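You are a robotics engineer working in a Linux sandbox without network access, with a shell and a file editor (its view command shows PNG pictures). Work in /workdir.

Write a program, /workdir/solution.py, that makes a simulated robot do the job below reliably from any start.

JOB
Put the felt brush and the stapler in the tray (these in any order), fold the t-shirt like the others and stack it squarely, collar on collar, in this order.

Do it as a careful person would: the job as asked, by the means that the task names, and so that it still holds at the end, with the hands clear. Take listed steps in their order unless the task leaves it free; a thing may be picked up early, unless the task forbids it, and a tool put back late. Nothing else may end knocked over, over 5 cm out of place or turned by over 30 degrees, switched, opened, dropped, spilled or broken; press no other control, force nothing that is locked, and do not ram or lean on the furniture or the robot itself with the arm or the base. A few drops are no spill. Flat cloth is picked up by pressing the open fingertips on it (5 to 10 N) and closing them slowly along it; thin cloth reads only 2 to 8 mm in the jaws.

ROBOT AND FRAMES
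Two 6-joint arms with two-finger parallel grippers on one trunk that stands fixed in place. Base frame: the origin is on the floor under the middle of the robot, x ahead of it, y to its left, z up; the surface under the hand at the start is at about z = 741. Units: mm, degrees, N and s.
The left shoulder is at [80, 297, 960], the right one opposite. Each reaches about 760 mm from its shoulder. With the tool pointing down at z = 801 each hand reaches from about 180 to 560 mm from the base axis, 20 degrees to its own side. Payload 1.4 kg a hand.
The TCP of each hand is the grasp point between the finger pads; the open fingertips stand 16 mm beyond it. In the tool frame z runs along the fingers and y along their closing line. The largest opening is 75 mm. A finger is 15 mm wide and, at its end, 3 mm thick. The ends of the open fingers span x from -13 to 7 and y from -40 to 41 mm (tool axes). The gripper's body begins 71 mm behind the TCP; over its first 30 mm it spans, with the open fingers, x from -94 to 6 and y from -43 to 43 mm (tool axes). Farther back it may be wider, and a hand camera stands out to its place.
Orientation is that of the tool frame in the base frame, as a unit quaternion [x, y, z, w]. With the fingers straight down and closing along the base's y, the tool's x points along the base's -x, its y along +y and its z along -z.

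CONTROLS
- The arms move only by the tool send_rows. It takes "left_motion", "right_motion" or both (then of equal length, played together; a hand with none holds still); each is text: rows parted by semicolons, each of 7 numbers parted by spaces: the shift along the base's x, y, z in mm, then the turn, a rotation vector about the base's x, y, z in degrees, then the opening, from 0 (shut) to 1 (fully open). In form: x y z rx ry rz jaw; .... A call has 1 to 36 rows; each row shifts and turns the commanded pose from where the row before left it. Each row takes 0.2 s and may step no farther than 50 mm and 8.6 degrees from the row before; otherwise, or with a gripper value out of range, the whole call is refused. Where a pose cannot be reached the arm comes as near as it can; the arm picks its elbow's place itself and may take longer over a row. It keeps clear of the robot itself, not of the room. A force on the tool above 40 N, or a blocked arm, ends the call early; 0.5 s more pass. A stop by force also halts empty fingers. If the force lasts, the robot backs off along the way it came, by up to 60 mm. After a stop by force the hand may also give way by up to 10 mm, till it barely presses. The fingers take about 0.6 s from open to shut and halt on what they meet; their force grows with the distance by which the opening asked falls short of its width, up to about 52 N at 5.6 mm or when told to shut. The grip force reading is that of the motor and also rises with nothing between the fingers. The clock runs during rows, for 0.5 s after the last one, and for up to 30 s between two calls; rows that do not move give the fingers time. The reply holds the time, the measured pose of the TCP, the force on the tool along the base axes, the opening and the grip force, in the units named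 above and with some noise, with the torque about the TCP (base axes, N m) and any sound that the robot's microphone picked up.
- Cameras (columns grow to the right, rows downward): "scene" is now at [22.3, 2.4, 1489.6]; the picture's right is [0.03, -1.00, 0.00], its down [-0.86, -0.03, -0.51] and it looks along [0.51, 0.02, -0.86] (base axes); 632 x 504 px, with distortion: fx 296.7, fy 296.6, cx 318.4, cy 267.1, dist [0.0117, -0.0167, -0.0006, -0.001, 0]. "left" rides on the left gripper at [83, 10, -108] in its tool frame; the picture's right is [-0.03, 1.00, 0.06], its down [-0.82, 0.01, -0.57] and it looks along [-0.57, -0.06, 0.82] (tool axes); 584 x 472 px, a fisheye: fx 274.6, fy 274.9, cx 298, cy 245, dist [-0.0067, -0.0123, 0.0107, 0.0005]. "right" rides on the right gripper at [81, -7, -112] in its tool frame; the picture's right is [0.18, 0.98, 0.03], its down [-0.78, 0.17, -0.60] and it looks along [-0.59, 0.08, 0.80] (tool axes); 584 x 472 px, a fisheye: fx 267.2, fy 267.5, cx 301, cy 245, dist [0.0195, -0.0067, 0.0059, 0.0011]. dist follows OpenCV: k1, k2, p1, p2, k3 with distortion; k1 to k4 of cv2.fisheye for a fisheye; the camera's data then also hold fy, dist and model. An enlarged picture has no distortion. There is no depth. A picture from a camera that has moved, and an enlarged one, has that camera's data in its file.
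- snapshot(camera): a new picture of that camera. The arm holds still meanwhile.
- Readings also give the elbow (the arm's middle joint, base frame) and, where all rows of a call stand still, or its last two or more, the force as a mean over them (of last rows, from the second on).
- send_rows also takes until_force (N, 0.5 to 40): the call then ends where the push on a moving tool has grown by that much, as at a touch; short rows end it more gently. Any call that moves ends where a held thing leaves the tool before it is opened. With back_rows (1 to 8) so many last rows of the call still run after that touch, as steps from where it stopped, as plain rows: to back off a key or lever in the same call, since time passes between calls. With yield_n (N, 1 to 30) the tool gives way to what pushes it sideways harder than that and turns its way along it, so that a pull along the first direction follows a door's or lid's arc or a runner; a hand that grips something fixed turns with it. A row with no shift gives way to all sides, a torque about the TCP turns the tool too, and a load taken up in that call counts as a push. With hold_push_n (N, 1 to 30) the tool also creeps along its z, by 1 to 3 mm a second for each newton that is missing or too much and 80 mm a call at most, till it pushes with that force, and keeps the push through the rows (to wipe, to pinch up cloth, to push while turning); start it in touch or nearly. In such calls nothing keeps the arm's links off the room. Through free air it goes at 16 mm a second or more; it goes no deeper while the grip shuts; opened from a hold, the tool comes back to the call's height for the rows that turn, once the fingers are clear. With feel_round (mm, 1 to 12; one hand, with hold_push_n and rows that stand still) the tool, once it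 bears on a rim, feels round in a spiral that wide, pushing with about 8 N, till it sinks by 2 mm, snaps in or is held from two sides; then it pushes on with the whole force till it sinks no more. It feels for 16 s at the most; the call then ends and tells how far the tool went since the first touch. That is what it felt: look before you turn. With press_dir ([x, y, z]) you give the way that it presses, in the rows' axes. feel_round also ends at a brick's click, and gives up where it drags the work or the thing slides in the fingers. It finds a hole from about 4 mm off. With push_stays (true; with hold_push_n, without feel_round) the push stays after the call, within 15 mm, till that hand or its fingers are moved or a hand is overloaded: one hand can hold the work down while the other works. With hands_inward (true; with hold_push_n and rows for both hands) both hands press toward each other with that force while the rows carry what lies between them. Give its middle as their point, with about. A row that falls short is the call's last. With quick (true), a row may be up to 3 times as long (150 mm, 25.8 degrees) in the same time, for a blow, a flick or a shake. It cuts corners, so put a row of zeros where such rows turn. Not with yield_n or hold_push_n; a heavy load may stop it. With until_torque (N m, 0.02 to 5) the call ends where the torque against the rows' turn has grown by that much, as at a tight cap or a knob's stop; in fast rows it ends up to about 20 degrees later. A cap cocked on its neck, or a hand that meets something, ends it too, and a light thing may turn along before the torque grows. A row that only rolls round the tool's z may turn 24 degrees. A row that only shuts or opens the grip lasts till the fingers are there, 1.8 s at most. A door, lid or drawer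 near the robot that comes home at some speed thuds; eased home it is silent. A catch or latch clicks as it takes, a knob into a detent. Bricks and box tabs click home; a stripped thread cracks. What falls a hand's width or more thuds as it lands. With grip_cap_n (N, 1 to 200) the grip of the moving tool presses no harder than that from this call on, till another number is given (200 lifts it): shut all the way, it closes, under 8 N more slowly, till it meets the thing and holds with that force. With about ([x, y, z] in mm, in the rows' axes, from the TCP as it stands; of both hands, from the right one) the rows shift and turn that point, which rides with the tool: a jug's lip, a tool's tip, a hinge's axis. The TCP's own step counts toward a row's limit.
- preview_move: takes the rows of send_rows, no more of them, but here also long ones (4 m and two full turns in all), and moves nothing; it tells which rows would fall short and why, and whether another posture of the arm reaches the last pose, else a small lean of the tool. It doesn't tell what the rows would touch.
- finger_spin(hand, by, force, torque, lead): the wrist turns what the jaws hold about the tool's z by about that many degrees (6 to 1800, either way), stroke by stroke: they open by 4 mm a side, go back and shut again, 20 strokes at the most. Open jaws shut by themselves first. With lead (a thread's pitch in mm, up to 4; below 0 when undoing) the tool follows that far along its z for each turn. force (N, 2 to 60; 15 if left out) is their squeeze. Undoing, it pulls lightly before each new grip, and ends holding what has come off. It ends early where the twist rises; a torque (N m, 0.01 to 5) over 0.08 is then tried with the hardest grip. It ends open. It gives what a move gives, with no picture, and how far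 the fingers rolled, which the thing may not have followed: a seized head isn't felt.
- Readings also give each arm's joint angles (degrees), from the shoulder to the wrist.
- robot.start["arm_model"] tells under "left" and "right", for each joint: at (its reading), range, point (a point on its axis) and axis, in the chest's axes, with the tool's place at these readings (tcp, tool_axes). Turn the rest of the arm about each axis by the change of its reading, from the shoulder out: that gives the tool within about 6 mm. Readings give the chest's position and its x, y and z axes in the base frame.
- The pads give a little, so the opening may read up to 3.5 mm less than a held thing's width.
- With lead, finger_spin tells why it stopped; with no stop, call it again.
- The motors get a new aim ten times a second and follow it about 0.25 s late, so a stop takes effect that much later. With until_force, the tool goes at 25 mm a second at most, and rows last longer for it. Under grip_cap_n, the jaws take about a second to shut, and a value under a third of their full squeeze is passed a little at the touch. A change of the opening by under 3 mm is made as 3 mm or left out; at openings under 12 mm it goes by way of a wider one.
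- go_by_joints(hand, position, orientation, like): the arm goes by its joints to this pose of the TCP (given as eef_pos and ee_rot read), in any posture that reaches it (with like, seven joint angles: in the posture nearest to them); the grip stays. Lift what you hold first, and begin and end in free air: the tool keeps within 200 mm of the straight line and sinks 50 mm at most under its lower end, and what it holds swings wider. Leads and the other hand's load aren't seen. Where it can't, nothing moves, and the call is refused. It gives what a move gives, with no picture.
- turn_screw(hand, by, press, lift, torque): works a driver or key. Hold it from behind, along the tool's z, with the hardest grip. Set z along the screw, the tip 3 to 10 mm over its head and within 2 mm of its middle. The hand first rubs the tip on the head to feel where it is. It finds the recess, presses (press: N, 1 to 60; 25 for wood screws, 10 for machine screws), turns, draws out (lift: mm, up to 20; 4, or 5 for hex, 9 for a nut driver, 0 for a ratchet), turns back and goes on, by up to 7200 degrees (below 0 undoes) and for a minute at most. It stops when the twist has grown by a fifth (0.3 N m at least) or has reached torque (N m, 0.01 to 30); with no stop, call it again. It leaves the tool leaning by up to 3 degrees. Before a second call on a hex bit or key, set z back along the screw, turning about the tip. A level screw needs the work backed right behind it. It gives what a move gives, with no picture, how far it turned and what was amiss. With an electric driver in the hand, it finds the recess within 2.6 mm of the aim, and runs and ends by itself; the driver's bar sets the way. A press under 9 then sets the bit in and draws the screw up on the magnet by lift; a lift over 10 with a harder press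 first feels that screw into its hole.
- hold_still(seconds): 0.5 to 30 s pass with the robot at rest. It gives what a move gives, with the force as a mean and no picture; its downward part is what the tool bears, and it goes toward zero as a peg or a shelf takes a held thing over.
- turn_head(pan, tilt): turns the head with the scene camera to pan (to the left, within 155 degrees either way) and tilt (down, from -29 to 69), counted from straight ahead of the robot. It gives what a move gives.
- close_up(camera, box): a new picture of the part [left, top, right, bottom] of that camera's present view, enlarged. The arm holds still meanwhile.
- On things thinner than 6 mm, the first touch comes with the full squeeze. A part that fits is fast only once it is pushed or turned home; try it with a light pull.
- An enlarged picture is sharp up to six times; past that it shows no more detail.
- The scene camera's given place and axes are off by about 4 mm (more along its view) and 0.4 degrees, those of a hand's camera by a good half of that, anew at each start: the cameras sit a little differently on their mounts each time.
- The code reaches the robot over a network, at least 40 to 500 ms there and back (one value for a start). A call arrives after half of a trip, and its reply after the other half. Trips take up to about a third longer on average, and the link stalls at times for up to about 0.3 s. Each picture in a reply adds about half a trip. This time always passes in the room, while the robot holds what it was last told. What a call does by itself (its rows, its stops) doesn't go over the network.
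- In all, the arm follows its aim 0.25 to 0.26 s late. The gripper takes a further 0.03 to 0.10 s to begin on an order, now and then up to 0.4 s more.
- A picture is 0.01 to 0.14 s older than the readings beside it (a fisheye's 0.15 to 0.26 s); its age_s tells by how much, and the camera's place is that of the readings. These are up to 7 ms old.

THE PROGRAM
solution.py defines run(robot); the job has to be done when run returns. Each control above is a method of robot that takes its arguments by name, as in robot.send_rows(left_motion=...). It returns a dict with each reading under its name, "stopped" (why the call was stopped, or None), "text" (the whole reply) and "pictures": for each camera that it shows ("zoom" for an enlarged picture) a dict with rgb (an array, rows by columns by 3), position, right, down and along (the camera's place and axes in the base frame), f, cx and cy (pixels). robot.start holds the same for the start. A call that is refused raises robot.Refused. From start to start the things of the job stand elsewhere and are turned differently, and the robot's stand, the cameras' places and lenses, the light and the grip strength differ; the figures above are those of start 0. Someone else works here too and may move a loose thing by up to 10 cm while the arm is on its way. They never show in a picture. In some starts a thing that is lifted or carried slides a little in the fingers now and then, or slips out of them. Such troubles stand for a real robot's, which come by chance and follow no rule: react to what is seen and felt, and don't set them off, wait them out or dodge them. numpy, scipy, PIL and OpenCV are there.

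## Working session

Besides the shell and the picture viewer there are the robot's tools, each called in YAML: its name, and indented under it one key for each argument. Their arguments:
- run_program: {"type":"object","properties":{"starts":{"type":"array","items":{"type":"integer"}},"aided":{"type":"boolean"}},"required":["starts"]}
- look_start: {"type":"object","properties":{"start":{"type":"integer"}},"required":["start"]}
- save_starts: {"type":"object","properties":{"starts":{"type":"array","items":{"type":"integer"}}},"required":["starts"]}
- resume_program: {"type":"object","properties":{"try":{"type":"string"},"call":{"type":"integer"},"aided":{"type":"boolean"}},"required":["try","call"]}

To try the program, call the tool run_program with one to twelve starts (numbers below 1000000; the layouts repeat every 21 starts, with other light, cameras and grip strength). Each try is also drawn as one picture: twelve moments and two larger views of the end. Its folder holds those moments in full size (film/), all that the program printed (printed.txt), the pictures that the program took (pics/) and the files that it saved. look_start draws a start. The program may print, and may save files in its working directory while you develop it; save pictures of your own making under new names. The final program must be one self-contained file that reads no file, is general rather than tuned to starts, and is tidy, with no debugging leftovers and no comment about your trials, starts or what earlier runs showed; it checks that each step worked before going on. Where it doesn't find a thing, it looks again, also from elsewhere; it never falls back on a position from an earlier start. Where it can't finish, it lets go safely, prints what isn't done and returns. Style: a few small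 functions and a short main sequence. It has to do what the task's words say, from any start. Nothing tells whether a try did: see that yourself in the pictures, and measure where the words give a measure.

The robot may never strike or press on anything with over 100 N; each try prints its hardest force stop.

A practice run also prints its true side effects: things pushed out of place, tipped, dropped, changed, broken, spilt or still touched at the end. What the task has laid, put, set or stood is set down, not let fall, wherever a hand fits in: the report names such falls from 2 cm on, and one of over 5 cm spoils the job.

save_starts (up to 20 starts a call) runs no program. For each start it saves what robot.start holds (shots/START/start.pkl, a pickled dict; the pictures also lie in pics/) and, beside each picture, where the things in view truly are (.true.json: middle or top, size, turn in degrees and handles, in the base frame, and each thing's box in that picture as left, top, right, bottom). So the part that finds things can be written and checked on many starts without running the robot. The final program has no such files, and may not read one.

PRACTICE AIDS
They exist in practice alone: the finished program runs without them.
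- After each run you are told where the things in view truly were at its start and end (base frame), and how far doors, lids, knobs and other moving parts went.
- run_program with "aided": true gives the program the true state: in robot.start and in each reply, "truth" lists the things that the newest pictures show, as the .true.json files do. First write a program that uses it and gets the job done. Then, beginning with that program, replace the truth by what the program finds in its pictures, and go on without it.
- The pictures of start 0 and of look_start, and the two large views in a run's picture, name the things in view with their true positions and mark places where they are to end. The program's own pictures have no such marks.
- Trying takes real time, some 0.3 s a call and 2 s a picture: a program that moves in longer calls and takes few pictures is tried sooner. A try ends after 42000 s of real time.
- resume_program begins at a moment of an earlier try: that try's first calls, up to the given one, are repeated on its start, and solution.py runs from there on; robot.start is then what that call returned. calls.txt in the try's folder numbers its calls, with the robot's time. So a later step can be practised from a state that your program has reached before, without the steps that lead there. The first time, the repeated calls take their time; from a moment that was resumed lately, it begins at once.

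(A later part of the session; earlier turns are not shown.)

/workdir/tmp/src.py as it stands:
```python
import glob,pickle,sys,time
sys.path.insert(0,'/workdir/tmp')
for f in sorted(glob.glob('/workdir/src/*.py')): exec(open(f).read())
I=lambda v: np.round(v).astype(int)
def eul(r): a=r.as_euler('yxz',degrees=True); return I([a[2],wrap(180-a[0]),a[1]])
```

run_program:
  starts: [1012,1013,1014,1015,1016,1017,1018,1019,1020,1025,1028,1037]

```text
start 1012: the program ran to its end; ended at 346 s after 163 calls; force stops 1, the hardest at 40 N; side effects: none; picture: runs/040_start1012/film.png
truly, at the start (base frame, mm): felt brush middle [629.0, -444.0, 754.0], turned -163.0 degrees; tray top [278.0, -442.0, 742.0], turned 97.0 degrees; stapler middle [701.0, 285.0, 753.0], turned -154.0 degrees; t-shirt middle [455.0, -59.0, 741.0], its own corners (two of the hem, then the upper outer ends) [[226.0, 151.0, 739.0], [185.0, -212.0, 740.0], [564.0, -340.0, 742.0], [625.0, 191.0, 741.0]], the middle of its top edge [538.0, -72.0, 743.0], 88% lying open; folded t-shirt middle [416.0, 357.0, 768.0], turned -82.0 degrees; folded t-shirt middle [428.0, 369.0, 747.0], turned -84.0 degrees; tray middle [278.0, -442.0, 751.0], turned -83.0 degrees
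truly, at the end (base frame, mm): felt brush middle [297.0, -461.0, 758.0], turned -171.0 degrees; tray top [278.0, -442.0, 742.0], turned 97.0 degrees; stapler middle [291.0, -413.0, 758.0], turned -172.0 degrees; t-shirt middle [431.0, 368.0, 790.0], its own corners (two of the hem, then the upper outer ends) [[544.0, 420.0, 777.0], [550.0, 376.0, 779.0], [436.0, 423.0, 779.0], [469.0, 359.0, 783.0]], the middle of its top edge [551.0, 390.0, 793.0], 28% lying open; stapler arm middle [290.0, -413.0, 783.0], turned to -0.0 degrees (shut 0.0, open 9.0); tray middle [278.0, -442.0, 751.0], turned -83.0 degrees; folded t-shirt middle [429.0, 365.0, 768.0], turned -76.0 degrees; folded t-shirt middle [440.0, 368.0, 747.0], turned -77.0 degrees
truly, parts that move: stapler arm turns from 0 (shut) to 9 (open) degrees: -0 at the start, -0 to -0 on the way, -0 at the end

start 1013: the program ran to its end; ended at 364 s after 151 calls; force stops 0; side effects: none; picture: runs/040_start1013/film.png
truly, at the start (base frame, mm): felt brush middle [533.0, -296.0, 756.0], turned -78.0 degrees; tray top [371.0, -302.0, 745.0], turned 96.0 degrees; stapler middle [663.0, 438.0, 756.0], turned -123.0 degrees; t-shirt middle [480.0, 81.0, 742.0], its own corners (two of the hem, then the upper outer ends) [[220.0, 258.0, 741.0], [225.0, -106.0, 741.0], [552.0, -114.0, 757.0], [606.0, 353.0, 741.0]], the middle of its top edge [704.0, 79.0, 741.0], 100% lying open; folded t-shirt middle [370.0, 466.0, 770.0], turned -79.0 degrees; folded t-shirt middle [381.0, 479.0, 750.0], turned -82.0 degrees; tray middle [371.0, -302.0, 754.0], turned -84.0 degrees
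truly, at the end (base frame, mm): felt brush middle [389.0, -319.0, 761.0], turned 4.0 degrees; tray top [371.0, -302.0, 745.0], turned 96.0 degrees; stapler middle [375.0, -272.0, 762.0], turned -172.0 degrees; t-shirt middle [385.0, 468.0, 793.0], its own corners (two of the hem, then the upper outer ends) [[480.0, 493.0, 782.0], [514.0, 409.0, 756.0], [397.0, 511.0, 782.0], [394.0, 454.0, 791.0]], the middle of its top edge [500.0, 486.0, 788.0], 29% lying open; folded t-shirt middle [384.0, 461.0, 770.0], turned -81.0 degrees; folded t-shirt middle [395.0, 468.0, 750.0], turned -80.0 degrees; tray middle [371.0, -302.0, 754.0], turned -84.0 degrees; stapler arm middle [374.0, -272.0, 788.0], turned to -0.0 degrees (shut 0.0, open 9.0)
truly, parts that move: stapler arm turns from 0 (shut) to 9 (open) degrees: -0 at the start, -0 to -0 on the way, -0 at the end

start 1014: the program ran to its end; ended at 388 s after 162 calls; force stops 0; side effects: none; picture: runs/040_start1014/film.png
truly, at the start (base frame, mm): felt brush middle [582.0, -325.0, 762.0], turned -147.0 degrees; tray top [299.0, -313.0, 748.0], turned 87.0 degrees; stapler middle [679.0, 411.0, 759.0], turned 176.0 degrees; t-shirt middle [435.0, 77.0, 747.0], its own corners (two of the hem, then the upper outer ends) [[178.0, 264.0, 745.0], [179.0, -100.0, 746.0], [567.0, -188.0, 745.0], [539.0, 217.0, 765.0]], the middle of its top edge [660.0, 87.0, 745.0], 97% lying open; tray middle [299.0, -313.0, 757.0], turned -93.0 degrees; folded t-shirt middle [405.0, 501.0, 775.0], turned -93.0 degrees; folded t-shirt middle [414.0, 501.0, 754.0], turned -96.0 degrees
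truly, at the end (base frame, mm): felt brush middle [307.0, -340.0, 766.0], turned -178.0 degrees; tray top [299.0, -313.0, 748.0], turned 87.0 degrees; stapler middle [307.0, -282.0, 764.0], turned -177.0 degrees; t-shirt middle [414.0, 496.0, 798.0], its own corners (two of the hem, then the upper outer ends) [[486.0, 511.0, 789.0], [509.0, 435.0, 789.0], [450.0, 534.0, 786.0], [452.0, 505.0, 790.0]], the middle of its top edge [545.0, 485.0, 777.0], 30% lying open; folded t-shirt middle [418.0, 492.0, 775.0], turned -90.0 degrees; folded t-shirt middle [428.0, 491.0, 754.0], turned -90.0 degrees; tray middle [299.0, -313.0, 757.0], turned -93.0 degrees; stapler arm middle [306.0, -282.0, 788.0], turned to -0.0 degrees (shut 0.0, open 9.0)
truly, parts that move: stapler arm turns from 0 (shut) to 9 (open) degrees: -0 at the start, -0 to -0 on the way, -0 at the end

start 1015: the program ran to its end; ended at 307 s after 141 calls; force stops 0; side effects: none; picture: runs/040_start1015/film.png
truly, at the start (base frame, mm): felt brush middle [557.0, -233.0, 762.0], turned -146.0 degrees; tray top [318.0, -298.0, 751.0], turned 96.0 degrees; stapler middle [529.0, 526.0, 763.0], turned -107.0 degrees; t-shirt middle [445.0, 108.0, 750.0], its own corners (two of the hem, then the upper outer ends) [[176.0, 267.0, 748.0], [202.0, -98.0, 748.0], [622.0, -94.0, 747.0], [558.0, 382.0, 748.0]], the middle of its top edge [652.0, 122.0, 771.0], 96% lying open; tray middle [318.0, -298.0, 761.0], turned -84.0 degrees; folded t-shirt middle [327.0, 517.0, 777.0], turned -78.0 degrees; folded t-shirt middle [338.0, 530.0, 756.0], turned -80.0 degrees; stapler arm middle [529.0, 525.0, 790.0], turned to -0.0 degrees (shut 0.0, open 9.0)
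truly, at the end (base frame, mm): felt brush middle [330.0, -333.0, 767.0], turned -172.0 degrees; tray top [318.0, -298.0, 751.0], turned 96.0 degrees; stapler middle [309.0, -268.0, 768.0], turned -174.0 degrees; t-shirt middle [343.0, 512.0, 799.0], its own corners (two of the hem, then the upper outer ends) [[425.0, 521.0, 796.0], [477.0, 479.0, 788.0], [347.0, 558.0, 789.0], [386.0, 484.0, 793.0]], the middle of its top edge [466.0, 534.0, 791.0], 28% lying open; folded t-shirt middle [350.0, 511.0, 777.0], turned -80.0 degrees; folded t-shirt middle [361.0, 517.0, 756.0], turned -81.0 degrees; stapler arm middle [308.0, -268.0, 795.0], turned to -0.0 degrees (shut 0.0, open 9.0); tray middle [318.0, -298.0, 761.0], turned -84.0 degrees
truly, parts that move: stapler arm turns from 0 (shut) to 9 (open) degrees: -0 at the start, -0 to -0 on the way, -0 at the end

start 1016: the program ran to its end; ended at 365 s after 165 calls; force stops 1, the hardest at 40 N; side effects: none; picture: runs/040_start1016/film.png
truly, at the start (base frame, mm): felt brush middle [532.0, -222.0, 750.0], turned 85.0 degrees; tray top [312.0, -240.0, 737.0], turned 85.0 degrees; stapler middle [679.0, 580.0, 748.0], turned -128.0 degrees; t-shirt middle [464.0, 131.0, 735.0], its own corners (two of the hem, then the upper outer ends) [[222.0, 335.0, 734.0], [193.0, -29.0, 735.0], [574.0, -146.0, 734.0], [568.0, 284.0, 761.0]], the middle of its top edge [686.0, 119.0, 734.0], 100% lying open; folded t-shirt middle [354.0, 572.0, 763.0], turned -95.0 degrees; folded t-shirt middle [363.0, 572.0, 742.0], turned -98.0 degrees; tray middle [312.0, -240.0, 746.0], turned -95.0 degrees; stapler arm middle [679.0, 579.0, 774.0], turned to -0.0 degrees (shut 0.0, open 9.0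)
truly, at the end (base frame, mm): felt brush middle [322.0, -264.0, 755.0], turned -177.0 degrees; tray top [312.0, -240.0, 737.0], turned 85.0 degrees; stapler middle [326.0, -212.0, 753.0], turned 178.0 degrees; t-shirt middle [360.0, 574.0, 787.0], its own corners (two of the hem, then the upper outer ends) [[433.0, 584.0, 775.0], [478.0, 524.0, 775.0], [388.0, 618.0, 774.0], [389.0, 563.0, 788.0]], the middle of its top edge [488.0, 591.0, 769.0], 29% lying open; folded t-shirt middle [361.0, 566.0, 763.0], turned -84.0 degrees; folded t-shirt middle [372.0, 572.0, 742.0], turned -85.0 degrees; tray middle [312.0, -240.0, 746.0], turned -95.0 degrees; stapler arm middle [324.0, -212.0, 779.0], turned to -0.0 degrees (shut 0.0, open 9.0)
truly, parts that move: stapler arm turns from 0 (shut) to 9 (open) degrees: -0 at the start, -0 to -0 on the way, -0 at the end

start 1017: the program ran to its end; ended at 331 s after 156 calls; force stops 0; side effects: none; picture: runs/040_start1017/film.png
truly, at the start (base frame, mm): felt brush middle [551.0, -324.0, 749.0], turned 50.0 degrees; tray top [355.0, -290.0, 738.0], turned 86.0 degrees; stapler middle [675.0, 454.0, 749.0], turned 138.0 degrees; t-shirt middle [469.0, 120.0, 736.0], its own corners (two of the hem, then the upper outer ends) [[210.0, 284.0, 735.0], [220.0, -76.0, 736.0], [500.0, 38.0, 752.0], [592.0, 387.0, 734.0]], the middle of its top edge [696.0, 117.0, 735.0], 95% lying open; folded t-shirt middle [398.0, 513.0, 764.0], turned -70.0 degrees; folded t-shirt middle [406.0, 526.0, 744.0], turned -73.0 degrees; tray middle [355.0, -290.0, 748.0], turned -94.0 degrees
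truly, at the end (base frame, mm): felt brush middle [370.0, -324.0, 755.0], turned -4.0 degrees; tray top [355.0, -290.0, 738.0], turned 86.0 degrees; stapler middle [356.0, -262.0, 755.0], turned 177.0 degrees; t-shirt middle [396.0, 503.0, 786.0], its own corners (two of the hem, then the upper outer ends) [[495.0, 566.0, 776.0], [486.0, 532.0, 776.0], [371.0, 538.0, 776.0], [432.0, 510.0, 779.0]], the middle of its top edge [518.0, 530.0, 779.0], 28% lying open; folded t-shirt middle [401.0, 507.0, 764.0], turned -69.0 degrees; folded t-shirt middle [412.0, 508.0, 744.0], turned -68.0 degrees; stapler arm middle [354.0, -262.0, 780.0], turned to -0.0 degrees (shut 0.0, open 9.0); tray middle [355.0, -290.0, 748.0], turned -94.0 degrees
truly, parts that move: stapler arm turns from 0 (shut) to 9 (open) degrees: -0 at the start, -0 to -0 on the way, -0 at the end

start 1018: the program ran to its end; ended at 345 s after 156 calls; force stops 0; side effects: none; picture: runs/040_start1018/film.png
truly, at the start (base frame, mm): felt brush middle [543.0, -346.0, 757.0], turned 172.0 degrees; tray top [339.0, -413.0, 745.0], turned 88.0 degrees; stapler middle [739.0, 298.0, 756.0], turned -154.0 degrees; t-shirt middle [489.0, -9.0, 742.0], its own corners (two of the hem, then the upper outer ends) [[236.0, 182.0, 741.0], [223.0, -182.0, 743.0], [606.0, -288.0, 742.0], [625.0, 261.0, 742.0]], the middle of its top edge [713.0, -17.0, 741.0], 100% lying open; tray middle [339.0, -413.0, 755.0], turned -92.0 degrees; folded t-shirt middle [414.0, 384.0, 771.0], turned -87.0 degrees; folded t-shirt middle [427.0, 391.0, 750.0], turned -90.0 degrees
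truly, at the end (base frame, mm): felt brush middle [347.0, -442.0, 762.0], turned -179.0 degrees; tray top [339.0, -413.0, 745.0], turned 88.0 degrees; stapler middle [344.0, -386.0, 761.0], turned -180.0 degrees; t-shirt middle [420.0, 374.0, 793.0], its own corners (two of the hem, then the upper outer ends) [[512.0, 418.0, 782.0], [514.0, 351.0, 782.0], [448.0, 416.0, 782.0], [463.0, 374.0, 786.0]], the middle of its top edge [546.0, 391.0, 774.0], 30% lying open; stapler arm middle [343.0, -386.0, 787.0], turned to -0.0 degrees (shut 0.0, open 9.0); tray middle [339.0, -413.0, 755.0], turned -92.0 degrees; folded t-shirt middle [422.0, 374.0, 771.0], turned -82.0 degrees; folded t-shirt middle [433.0, 380.0, 750.0], turned -81.0 degrees
truly, parts that move: stapler arm turns from 0 (shut) to 9 (open) degrees: -0 at the start, -0 to -0 on the way, -0 at the end

start 1019: the program ran to its end; ended at 387 s after 173 calls; force stops 0; side effects: none; picture: runs/040_start1019/film.png
truly, at the start (base frame, mm): felt brush middle [554.0, -428.0, 751.0], turned 47.0 degrees; tray top [291.0, -425.0, 739.0], turned 86.0 degrees; stapler middle [730.0, 327.0, 751.0], turned -168.0 degrees; t-shirt middle [484.0, -37.0, 737.0], its own corners (two of the hem, then the upper outer ends) [[236.0, 162.0, 736.0], [281.0, -108.0, 758.0], [582.0, -322.0, 736.0], [630.0, 224.0, 736.0]], the middle of its top edge [701.0, -58.0, 736.0], 97% lying open; folded t-shirt middle [406.0, 369.0, 765.0], turned -110.0 degrees; tray middle [291.0, -425.0, 748.0], turned -94.0 degrees; folded t-shirt middle [416.0, 366.0, 744.0], turned -112.0 degrees
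truly, at the end (base frame, mm): felt brush middle [295.0, -458.0, 756.0], turned 0.0 degrees; tray top [291.0, -425.0, 739.0], turned 86.0 degrees; stapler middle [300.0, -394.0, 756.0], turned 177.0 degrees; t-shirt middle [408.0, 374.0, 787.0], its own corners (two of the hem, then the upper outer ends) [[485.0, 377.0, 780.0], [467.0, 345.0, 781.0], [447.0, 414.0, 776.0], [454.0, 348.0, 781.0]], the middle of its top edge [543.0, 327.0, 772.0], 31% lying open; stapler arm middle [298.0, -394.0, 782.0], turned to -0.0 degrees (shut 0.0, open 9.0); tray middle [291.0, -425.0, 748.0], turned -94.0 degrees; folded t-shirt middle [421.0, 371.0, 765.0], turned -104.0 degrees; folded t-shirt middle [428.0, 359.0, 744.0], turned -106.0 degrees
truly, parts that move: stapler arm turns from 0 (shut) to 9 (open) degrees: -0 at the start, -0 to -0 on the way, -0 at the end

start 1020: the program ran to its end; ended at 387 s after 173 calls; force stops 1, the hardest at 40 N; side effects: none; picture: runs/040_start1020/film.png
truly, at the start (base frame, mm): felt brush middle [549.0, -239.0, 761.0], turned 39.0 degrees; tray top [307.0, -300.0, 750.0], turned 107.0 degrees; stapler middle [668.0, 548.0, 761.0], turned -70.0 degrees; t-shirt middle [443.0, 119.0, 747.0], its own corners (two of the hem, then the upper outer ends) [[175.0, 290.0, 746.0], [273.0, 50.0, 761.0], [578.0, -152.0, 747.0], [558.0, 396.0, 747.0]], the middle of its top edge [665.0, 126.0, 746.0], 100% lying open; folded t-shirt middle [370.0, 547.0, 776.0], turned -93.0 degrees; folded t-shirt middle [379.0, 545.0, 755.0], turned -96.0 degrees; tray middle [307.0, -300.0, 760.0], turned -73.0 degrees
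truly, at the end (base frame, mm): felt brush middle [341.0, -313.0, 766.0], turned 17.0 degrees; tray top [307.0, -300.0, 750.0], turned 107.0 degrees; stapler middle [306.0, -267.0, 766.0], turned -164.0 degrees; t-shirt middle [371.0, 543.0, 799.0], its own corners (two of the hem, then the upper outer ends) [[448.0, 546.0, 792.0], [438.0, 521.0, 791.0], [393.0, 577.0, 787.0], [410.0, 503.0, 797.0]], the middle of its top edge [506.0, 519.0, 773.0], 29% lying open; folded t-shirt middle [378.0, 538.0, 776.0], turned -98.0 degrees; folded t-shirt middle [389.0, 532.0, 755.0], turned -96.0 degrees; tray middle [307.0, -300.0, 760.0], turned -73.0 degrees; stapler arm middle [305.0, -267.0, 792.0], turned to -0.0 degrees (shut 0.0, open 9.0)
truly, parts that move: stapler arm turns from 0 (shut) to 9 (open) degrees: -0 at the start, -0 to -0 on the way, -0 at the end

start 1025: the program ran to its end; ended at 385 s after 185 calls; force stops 0; side effects: none; picture: runs/040_start1025/film.png
truly, at the start (base frame, mm): felt brush middle [496.0, -263.0, 751.0], turned -75.0 degrees; tray top [321.0, -313.0, 740.0], turned 102.0 degrees; stapler middle [639.0, 417.0, 750.0], turned 172.0 degrees; t-shirt middle [427.0, 102.0, 738.0], its own corners (two of the hem, then the upper outer ends) [[294.0, 167.0, 750.0], [178.0, -96.0, 737.0], [571.0, -161.0, 738.0], [531.0, 386.0, 737.0]], the middle of its top edge [648.0, 120.0, 736.0], 100% lying open; folded t-shirt middle [257.0, 479.0, 766.0], turned -92.0 degrees; folded t-shirt middle [267.0, 477.0, 745.0], turned -94.0 degrees; tray middle [321.0, -313.0, 749.0], turned -78.0 degrees; stapler arm middle [638.0, 417.0, 775.0], turned to -0.0 degrees (shut 0.0, open 9.0)
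truly, at the end (base frame, mm): felt brush middle [335.0, -341.0, 756.0], turned -163.0 degrees; tray top [321.0, -313.0, 740.0], turned 102.0 degrees; stapler middle [316.0, -291.0, 755.0], turned -165.0 degrees; t-shirt middle [273.0, 475.0, 787.0], its own corners (two of the hem, then the upper outer ends) [[351.0, 531.0, 778.0], [368.0, 482.0, 778.0], [269.0, 524.0, 777.0], [293.0, 484.0, 781.0]], the middle of its top edge [403.0, 502.0, 778.0], 30% lying open; folded t-shirt middle [296.0, 473.0, 766.0], turned -73.0 degrees; folded t-shirt middle [303.0, 484.0, 745.0], turned -73.0 degrees; stapler arm middle [315.0, -291.0, 780.0], turned to -0.0 degrees (shut 0.0, open 9.0); tray middle [321.0, -313.0, 749.0], turned -78.0 degrees
truly, parts that move: stapler arm turns from 0 (shut) to 9 (open) degrees: -0 at the start, -0 to -0 on the way, -0 at the end

start 1028: the program ran to its end; ended at 403 s after 183 calls; force stops 0; side effects: none; picture: runs/040_start1028/film.png
truly, at the start (base frame, mm): felt brush middle [577.0, -383.0, 759.0], turned 130.0 degrees; tray top [294.0, -423.0, 747.0], turned 85.0 degrees; stapler middle [532.0, 402.0, 758.0], turned -103.0 degrees; t-shirt middle [444.0, -33.0, 744.0], its own corners (two of the hem, then the upper outer ends) [[185.0, 150.0, 744.0], [246.0, -142.0, 757.0], [569.0, -308.0, 744.0], [573.0, 240.0, 744.0]], the middle of its top edge [668.0, -35.0, 744.0], 100% lying open; folded t-shirt middle [313.0, 334.0, 773.0], turned -83.0 degrees; folded t-shirt middle [325.0, 345.0, 752.0], turned -86.0 degrees; tray middle [294.0, -423.0, 756.0], turned -95.0 degrees; stapler arm middle [531.0, 401.0, 783.0], turned to -0.0 degrees (shut 0.0, open 9.0)
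truly, at the end (base frame, mm): felt brush middle [304.0, -454.0, 764.0], turned -179.0 degrees; tray top [294.0, -423.0, 747.0], turned 85.0 degrees; stapler middle [302.0, -397.0, 763.0], turned -4.0 degrees; t-shirt middle [320.0, 334.0, 795.0], its own corners (two of the hem, then the upper outer ends) [[406.0, 366.0, 785.0], [420.0, 302.0, 786.0], [355.0, 380.0, 784.0], [375.0, 317.0, 792.0]], the middle of its top edge [455.0, 345.0, 782.0], 31% lying open; stapler arm middle [303.0, -397.0, 789.0], turned to -0.0 degrees (shut 0.0, open 9.0); tray middle [294.0, -423.0, 756.0], turned -95.0 degrees; folded t-shirt middle [328.0, 336.0, 773.0], turned -83.0 degrees; folded t-shirt middle [340.0, 339.0, 752.0], turned -81.0 degrees
truly, parts that move: stapler arm turns from 0 (shut) to 9 (open) degrees: -0 at the start, -0 to -0 on the way, -0 at the end

start 1037: the program ran to its end; ended at 395 s after 183 calls; force stops 0; side effects: none; picture: runs/040_start1037/film.png
truly, at the start (base frame, mm): felt brush middle [531.0, -222.0, 750.0], turned 85.0 degrees; tray top [312.0, -240.0, 737.0], turned 85.0 degrees; stapler middle [680.0, 580.0, 748.0], turned -128.0 degrees; t-shirt middle [465.0, 131.0, 735.0], its own corners (two of the hem, then the upper outer ends) [[222.0, 334.0, 734.0], [193.0, -29.0, 735.0], [574.0, -146.0, 734.0], [568.0, 283.0, 761.0]], the middle of its top edge [686.0, 119.0, 734.0], 100% lying open; folded t-shirt middle [355.0, 572.0, 763.0], turned -95.0 degrees; folded t-shirt middle [364.0, 572.0, 742.0], turned -98.0 degrees; tray middle [312.0, -240.0, 746.0], turned -95.0 degrees; stapler arm middle [679.0, 579.0, 774.0], turned to -0.0 degrees (shut 0.0, open 9.0)
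truly, at the end (base frame, mm): felt brush middle [324.0, -264.0, 755.0], turned -3.0 degrees; tray top [312.0, -240.0, 737.0], turned 85.0 degrees; stapler middle [321.0, -211.0, 753.0], turned 177.0 degrees; t-shirt middle [369.0, 559.0, 787.0], its own corners (two of the hem, then the upper outer ends) [[447.0, 559.0, 775.0], [470.0, 512.0, 776.0], [403.0, 610.0, 774.0], [391.0, 542.0, 789.0]], the middle of its top edge [498.0, 558.0, 768.0], 29% lying open; folded t-shirt middle [372.0, 561.0, 763.0], turned -91.0 degrees; folded t-shirt middle [386.0, 559.0, 742.0], turned -91.0 degrees; tray middle [312.0, -240.0, 746.0], turned -95.0 degrees; stapler arm middle [320.0, -211.0, 779.0], turned to -0.0 degrees (shut 0.0, open 9.0)
truly, parts that move: stapler arm turns from 0 (shut) to 9 (open) degrees: -0 at the start, -0 to -0 on the way, -0 at the end
```

```bash
cd /workdir && python3 tmp/pc.py 040; python3 tmp/flap.py 040; cat runs/040*/printed.txt; cat tmp/pc.py; cat tmp/flap.py
```

```text
1012 outline far/near/left/right [ 119 -124  121  -94] extreme [ 129 -126  124  -95]
1013 outline far/near/left/right [ 111 -130  118 -101] extreme [ 126 -133  125 -103]
1014 outline far/near/left/right [ 112 -127  118 -101] extreme [ 124 -132  125 -107]
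1015 outline far/near/left/right [ 110 -131  119 -100] extreme [ 125 -134  125 -105]
1016 outline far/near/left/right [ 117 -126  124  -99] extreme [ 135 -130  129 -105]
1017 outline far/near/left/right [ 105 -129  122  -99] extreme [ 121 -131  125 -104]
1018 outline far/near/left/right [ 108 -126  120 -104] extreme [ 122 -130  126 -114]
1019 outline far/near/left/right [ 116 -132  115  -99] extreme [ 129 -140  123 -104]
1020 outline far/near/left/right [ 108 -130  123  -94] extreme [ 132 -132  127 -105]
1025 outline far/near/left/right [ 103 -137  115  -99] extreme [ 112 -140  116 -104]
1028 outline far/near/left/right [ 118 -130  122 -109] extreme [ 132 -133  126 -110]
1037 outline far/near/left/right [ 107 -127  119 -100] extreme [ 124 -131  123 -107]
"""pc.py RUN: clean runs; packet after the fold over the pile's outline (seen just before), and the last scene picture"""
import sys,glob,json
exec(open('/workdir/tmp/src.py').read())
from PIL import Image, ImageDraw
def load(f): return dict({k:np.array(v) if isinstance(v,list) else v for k,v in json.load(open(f[:-3]+'json')).items()},rgb=np.array(Image.open(f).convert('RGB')))
S=300; R=165; ims=[]
def rect(c,P,h,S):
    u,v=np.meshgrid(np.linspace(R,-R,S),np.linspace(R,-R,S),indexing='ij'); uv=project(c,at(placed(P,u,v),h)).astype(np.float32)
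    return cv2.remap(c['rgb'],uv[...,0],uv[...,1],cv2.INTER_CUBIC),u,v
def show(J): return Image.fromarray(np.uint8(np.clip(J*(125/np.median(J[len(J)//3:-len(J)//3,len(J)//3:-len(J)//3,1])),0,255)))
for d in sorted(glob.glob('/workdir/runs/%s_start*'%sys.argv[1])):
    F=sorted(glob.glob(d+'/pics/*.png')); i=max(k for k,f in enumerate(F) if 'zoom' in f); sc=[f for f in F[:i] if 'scene' in f]
    before,after,zoom,end=load(sc[-2]),load(sc[-1]),load(F[i]),load([f for f in F if 'scene' in f][-1]); z=740
    t=table_colour(top_view(after,z)); none=np.zeros(GRID.shape[:2],bool)
    Q=find_pile(after,z,t,none,np.array([410,265,72.]),STACK)
    P=find_pile(before,z,t,~grown(drawn(cast(before,posed(PILE,np.array([*Q,1,1]),z),z)),16),Q)
    J,u,v=rect(zoom,P,z+68,S); m=blobs(cloth_mask(np.float32(J)+2,table_colour(top_view(zoom,z))),0)[0]
    e=[np.median([u[:,k][m[:,k]].max() for k in range(S) if abs(v[0,k])<90]),np.median([u[:,k][m[:,k]].min() for k in range(S) if abs(v[0,k])<80]),np.median([v[k][m[k]].max() for k in range(S) if abs(u[k,0])<90]),np.median([v[k][m[k]].min() for k in range(S) if abs(u[k,0])<90])]
    print(d[-4:],'outline far/near/left/right',I(e),'extreme',I([u[m].max(),u[m].min(),v[m].max(),v[m].min()]))
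    W=Image.new('RGB',(S+160,S)); W.paste(show(J),(0,0)); D=ImageDraw.Draw(W); px=lambda u,v:((R-v)*S/2/R,(R-u)*S/2/R)
    D.rectangle([*px(122,107.5),*px(-122,-107.5)],outline='yellow'); D.text((3,3),d[-9:],fill='red')
    E=find_pile(end,z,t,none,np.array([380,470,0.]),STACK); W.paste(show(rect(end,E,z+68,160)[0]),(S,70)); ims.append(W)
W=Image.new('RGB',(460*3,S*((len(ims)+2)//3)))
for k,i in enumerate(ims): W.paste(i,(460*(k%3),S*(k//3)))
W.save('/workdir/tmp/a.png')
"""flap.py RUN starts: near edge of the packet after the fold, enlarged, rectified at two heights"""
import sys,glob,json
exec(open('/workdir/tmp/src.py').read())
from PIL import Image, ImageDraw
def load(f): return dict({k:np.array(v) if isinstance(v,list) else v for k,v in json.load(open(f[:-3]+'json')).items()},rgb=np.array(Image.open(f).convert('RGB')))
ims=[]; K=1.7
for d in sorted(glob.glob('/workdir/runs/%s_start*'%sys.argv[1])):
    if sys.argv[2:] and d.split('start')[1] not in sys.argv[2:]: continue
    F=sorted(glob.glob(d+'/pics/*.png')); j=max(k for k,f in enumerate(F) if 'left' in f)
    try: i=min(k for k,f in enumerate(F) if 'zoom' in f and k>j)
    except ValueError: continue
    before,after,zoom=load([f for f in F[:j] if 'scene' in f][-1]),load([f for f in F[:i] if 'scene' in f][-1]),load(F[i]); z=740
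    t=table_colour(top_view(after,z)); none=np.zeros(GRID.shape[:2],bool)
    Q=find_pile(after,z,t,none,np.array([410,265,72.]),STACK)
    P=find_pile(before,z,t,~grown(drawn(cast(before,posed(PILE,np.array([*Q,1,1]),z),z)),16),Q)
    u,v=np.meshgrid(np.arange(-65,-155,-1/K),np.arange(135,-135,-1/K),indexing='ij'); uv=project(zoom,at(placed(P,u,v),z+55)).astype(np.float32)
    J=cv2.remap(zoom['rgb'],uv[...,0],uv[...,1],cv2.INTER_CUBIC); J=Image.fromarray(np.uint8(np.clip(J*(165/np.median(J[:60,100:-100,1])),0,255))); D=ImageDraw.Draw(J)
    for uu in range(-100,-150,-10):
        y=(-65-uu)*K; D.line([J.width-22,y,J.width,y],fill='red'); D.line([0,y,14,y],fill='red')
        for x in range(30,J.width,25): D.point([x,y],fill='yellow')
    D.text((3,3),d[-4:],fill='red'); ims.append(J)
w,h=ims[0].size; W=Image.new('RGB',(w*3,h*((len(ims)+2)//3)))
for k,i in enumerate(ims): W.paste(i,(w*(k%3),h*(k//3)))
W.save('/workdir/tmp/a.png')
```

```bash
cd /workdir && cp tmp/a.png tmp/b.png && python3 tmp/pc.py 040 >/dev/null
```

```text
(no output)
```

View /workdir/tmp/a.png

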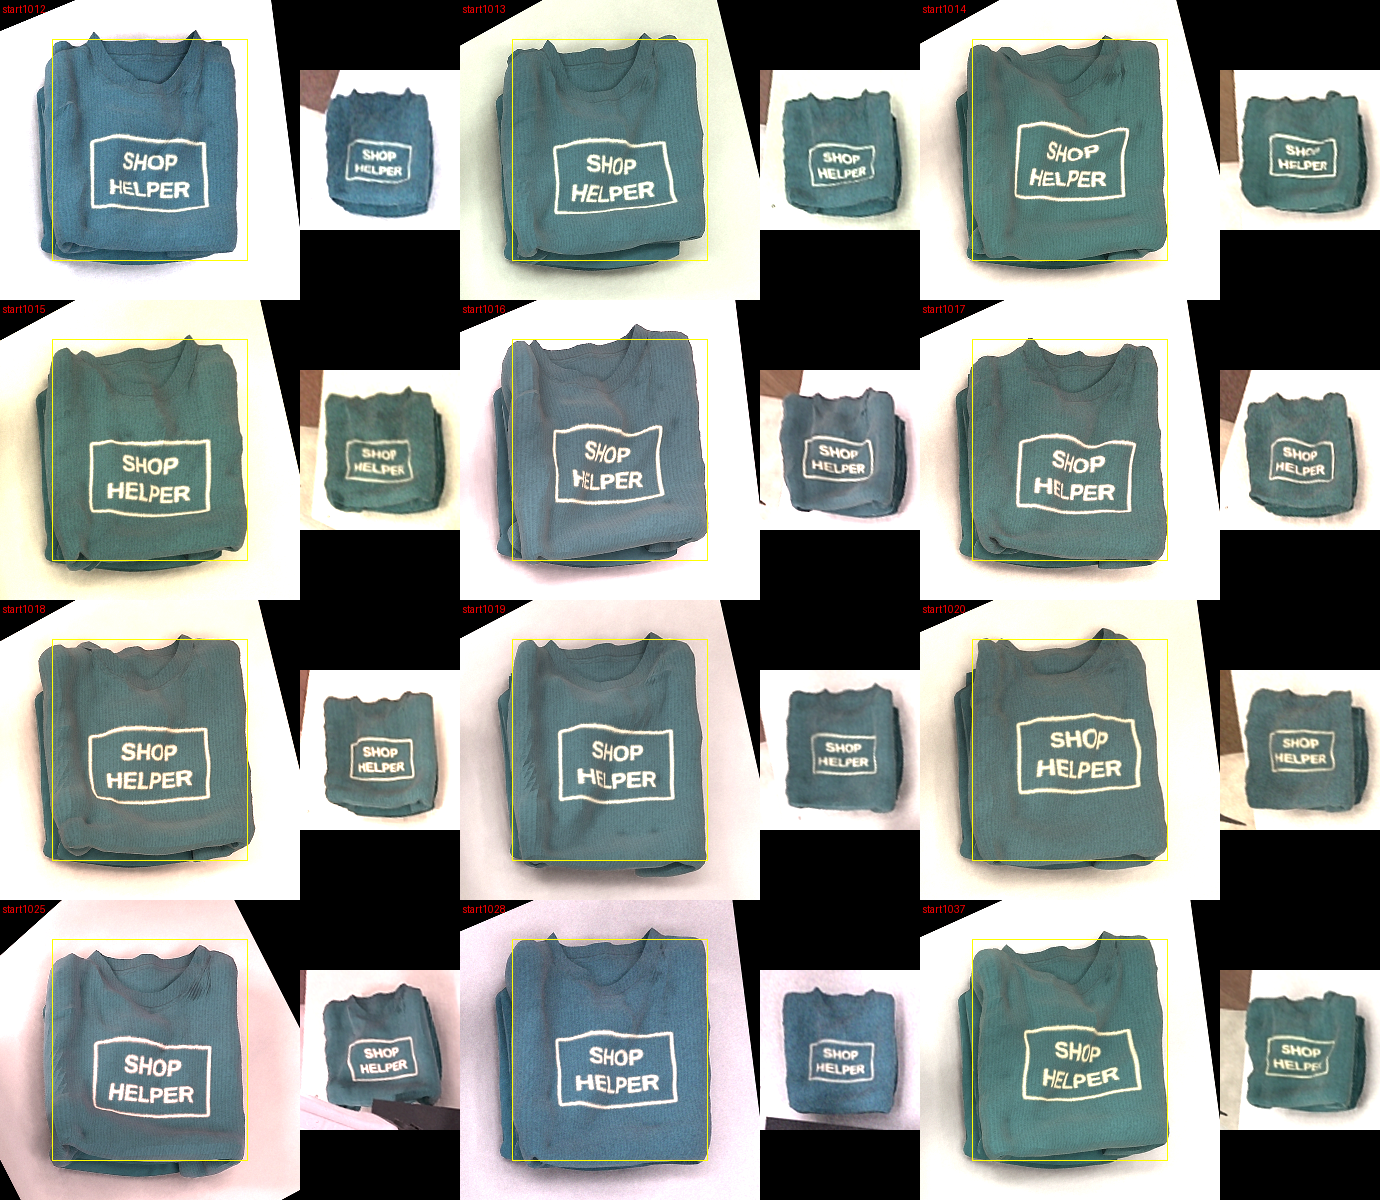

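View /workdir/tmp/b.png

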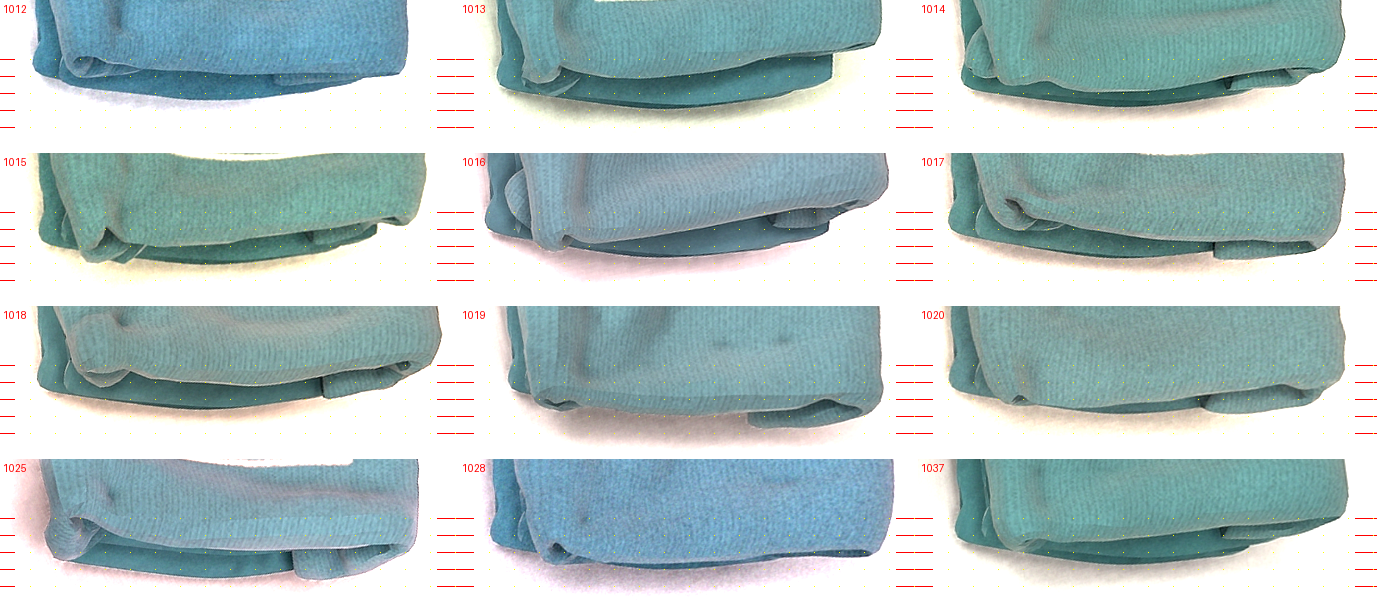

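```bash
cd /workdir && ls runs/040_start1013 runs/040_start1013/film; ls runs | tail -15
```

```text
runs/040_start1013:
calls.txt
film
film.png
pics
printed.txt
solution.py

runs/040_start1013/film:
00_0s.png
01_26s.png
02_50s.png
03_64s.png
04_95s.png
05_123s.png
06_148s.png
07_195s.png
08_227s.png
09_287s.png
10_363s.png
11_364s.png
039_start1009
039_start1010
039_start1011
040_start1012
040_start1013
040_start1014
040_start1015
040_start1016
040_start1017
040_start1018
040_start1019
040_start1020
040_start1025
040_start1028
040_start1037
```

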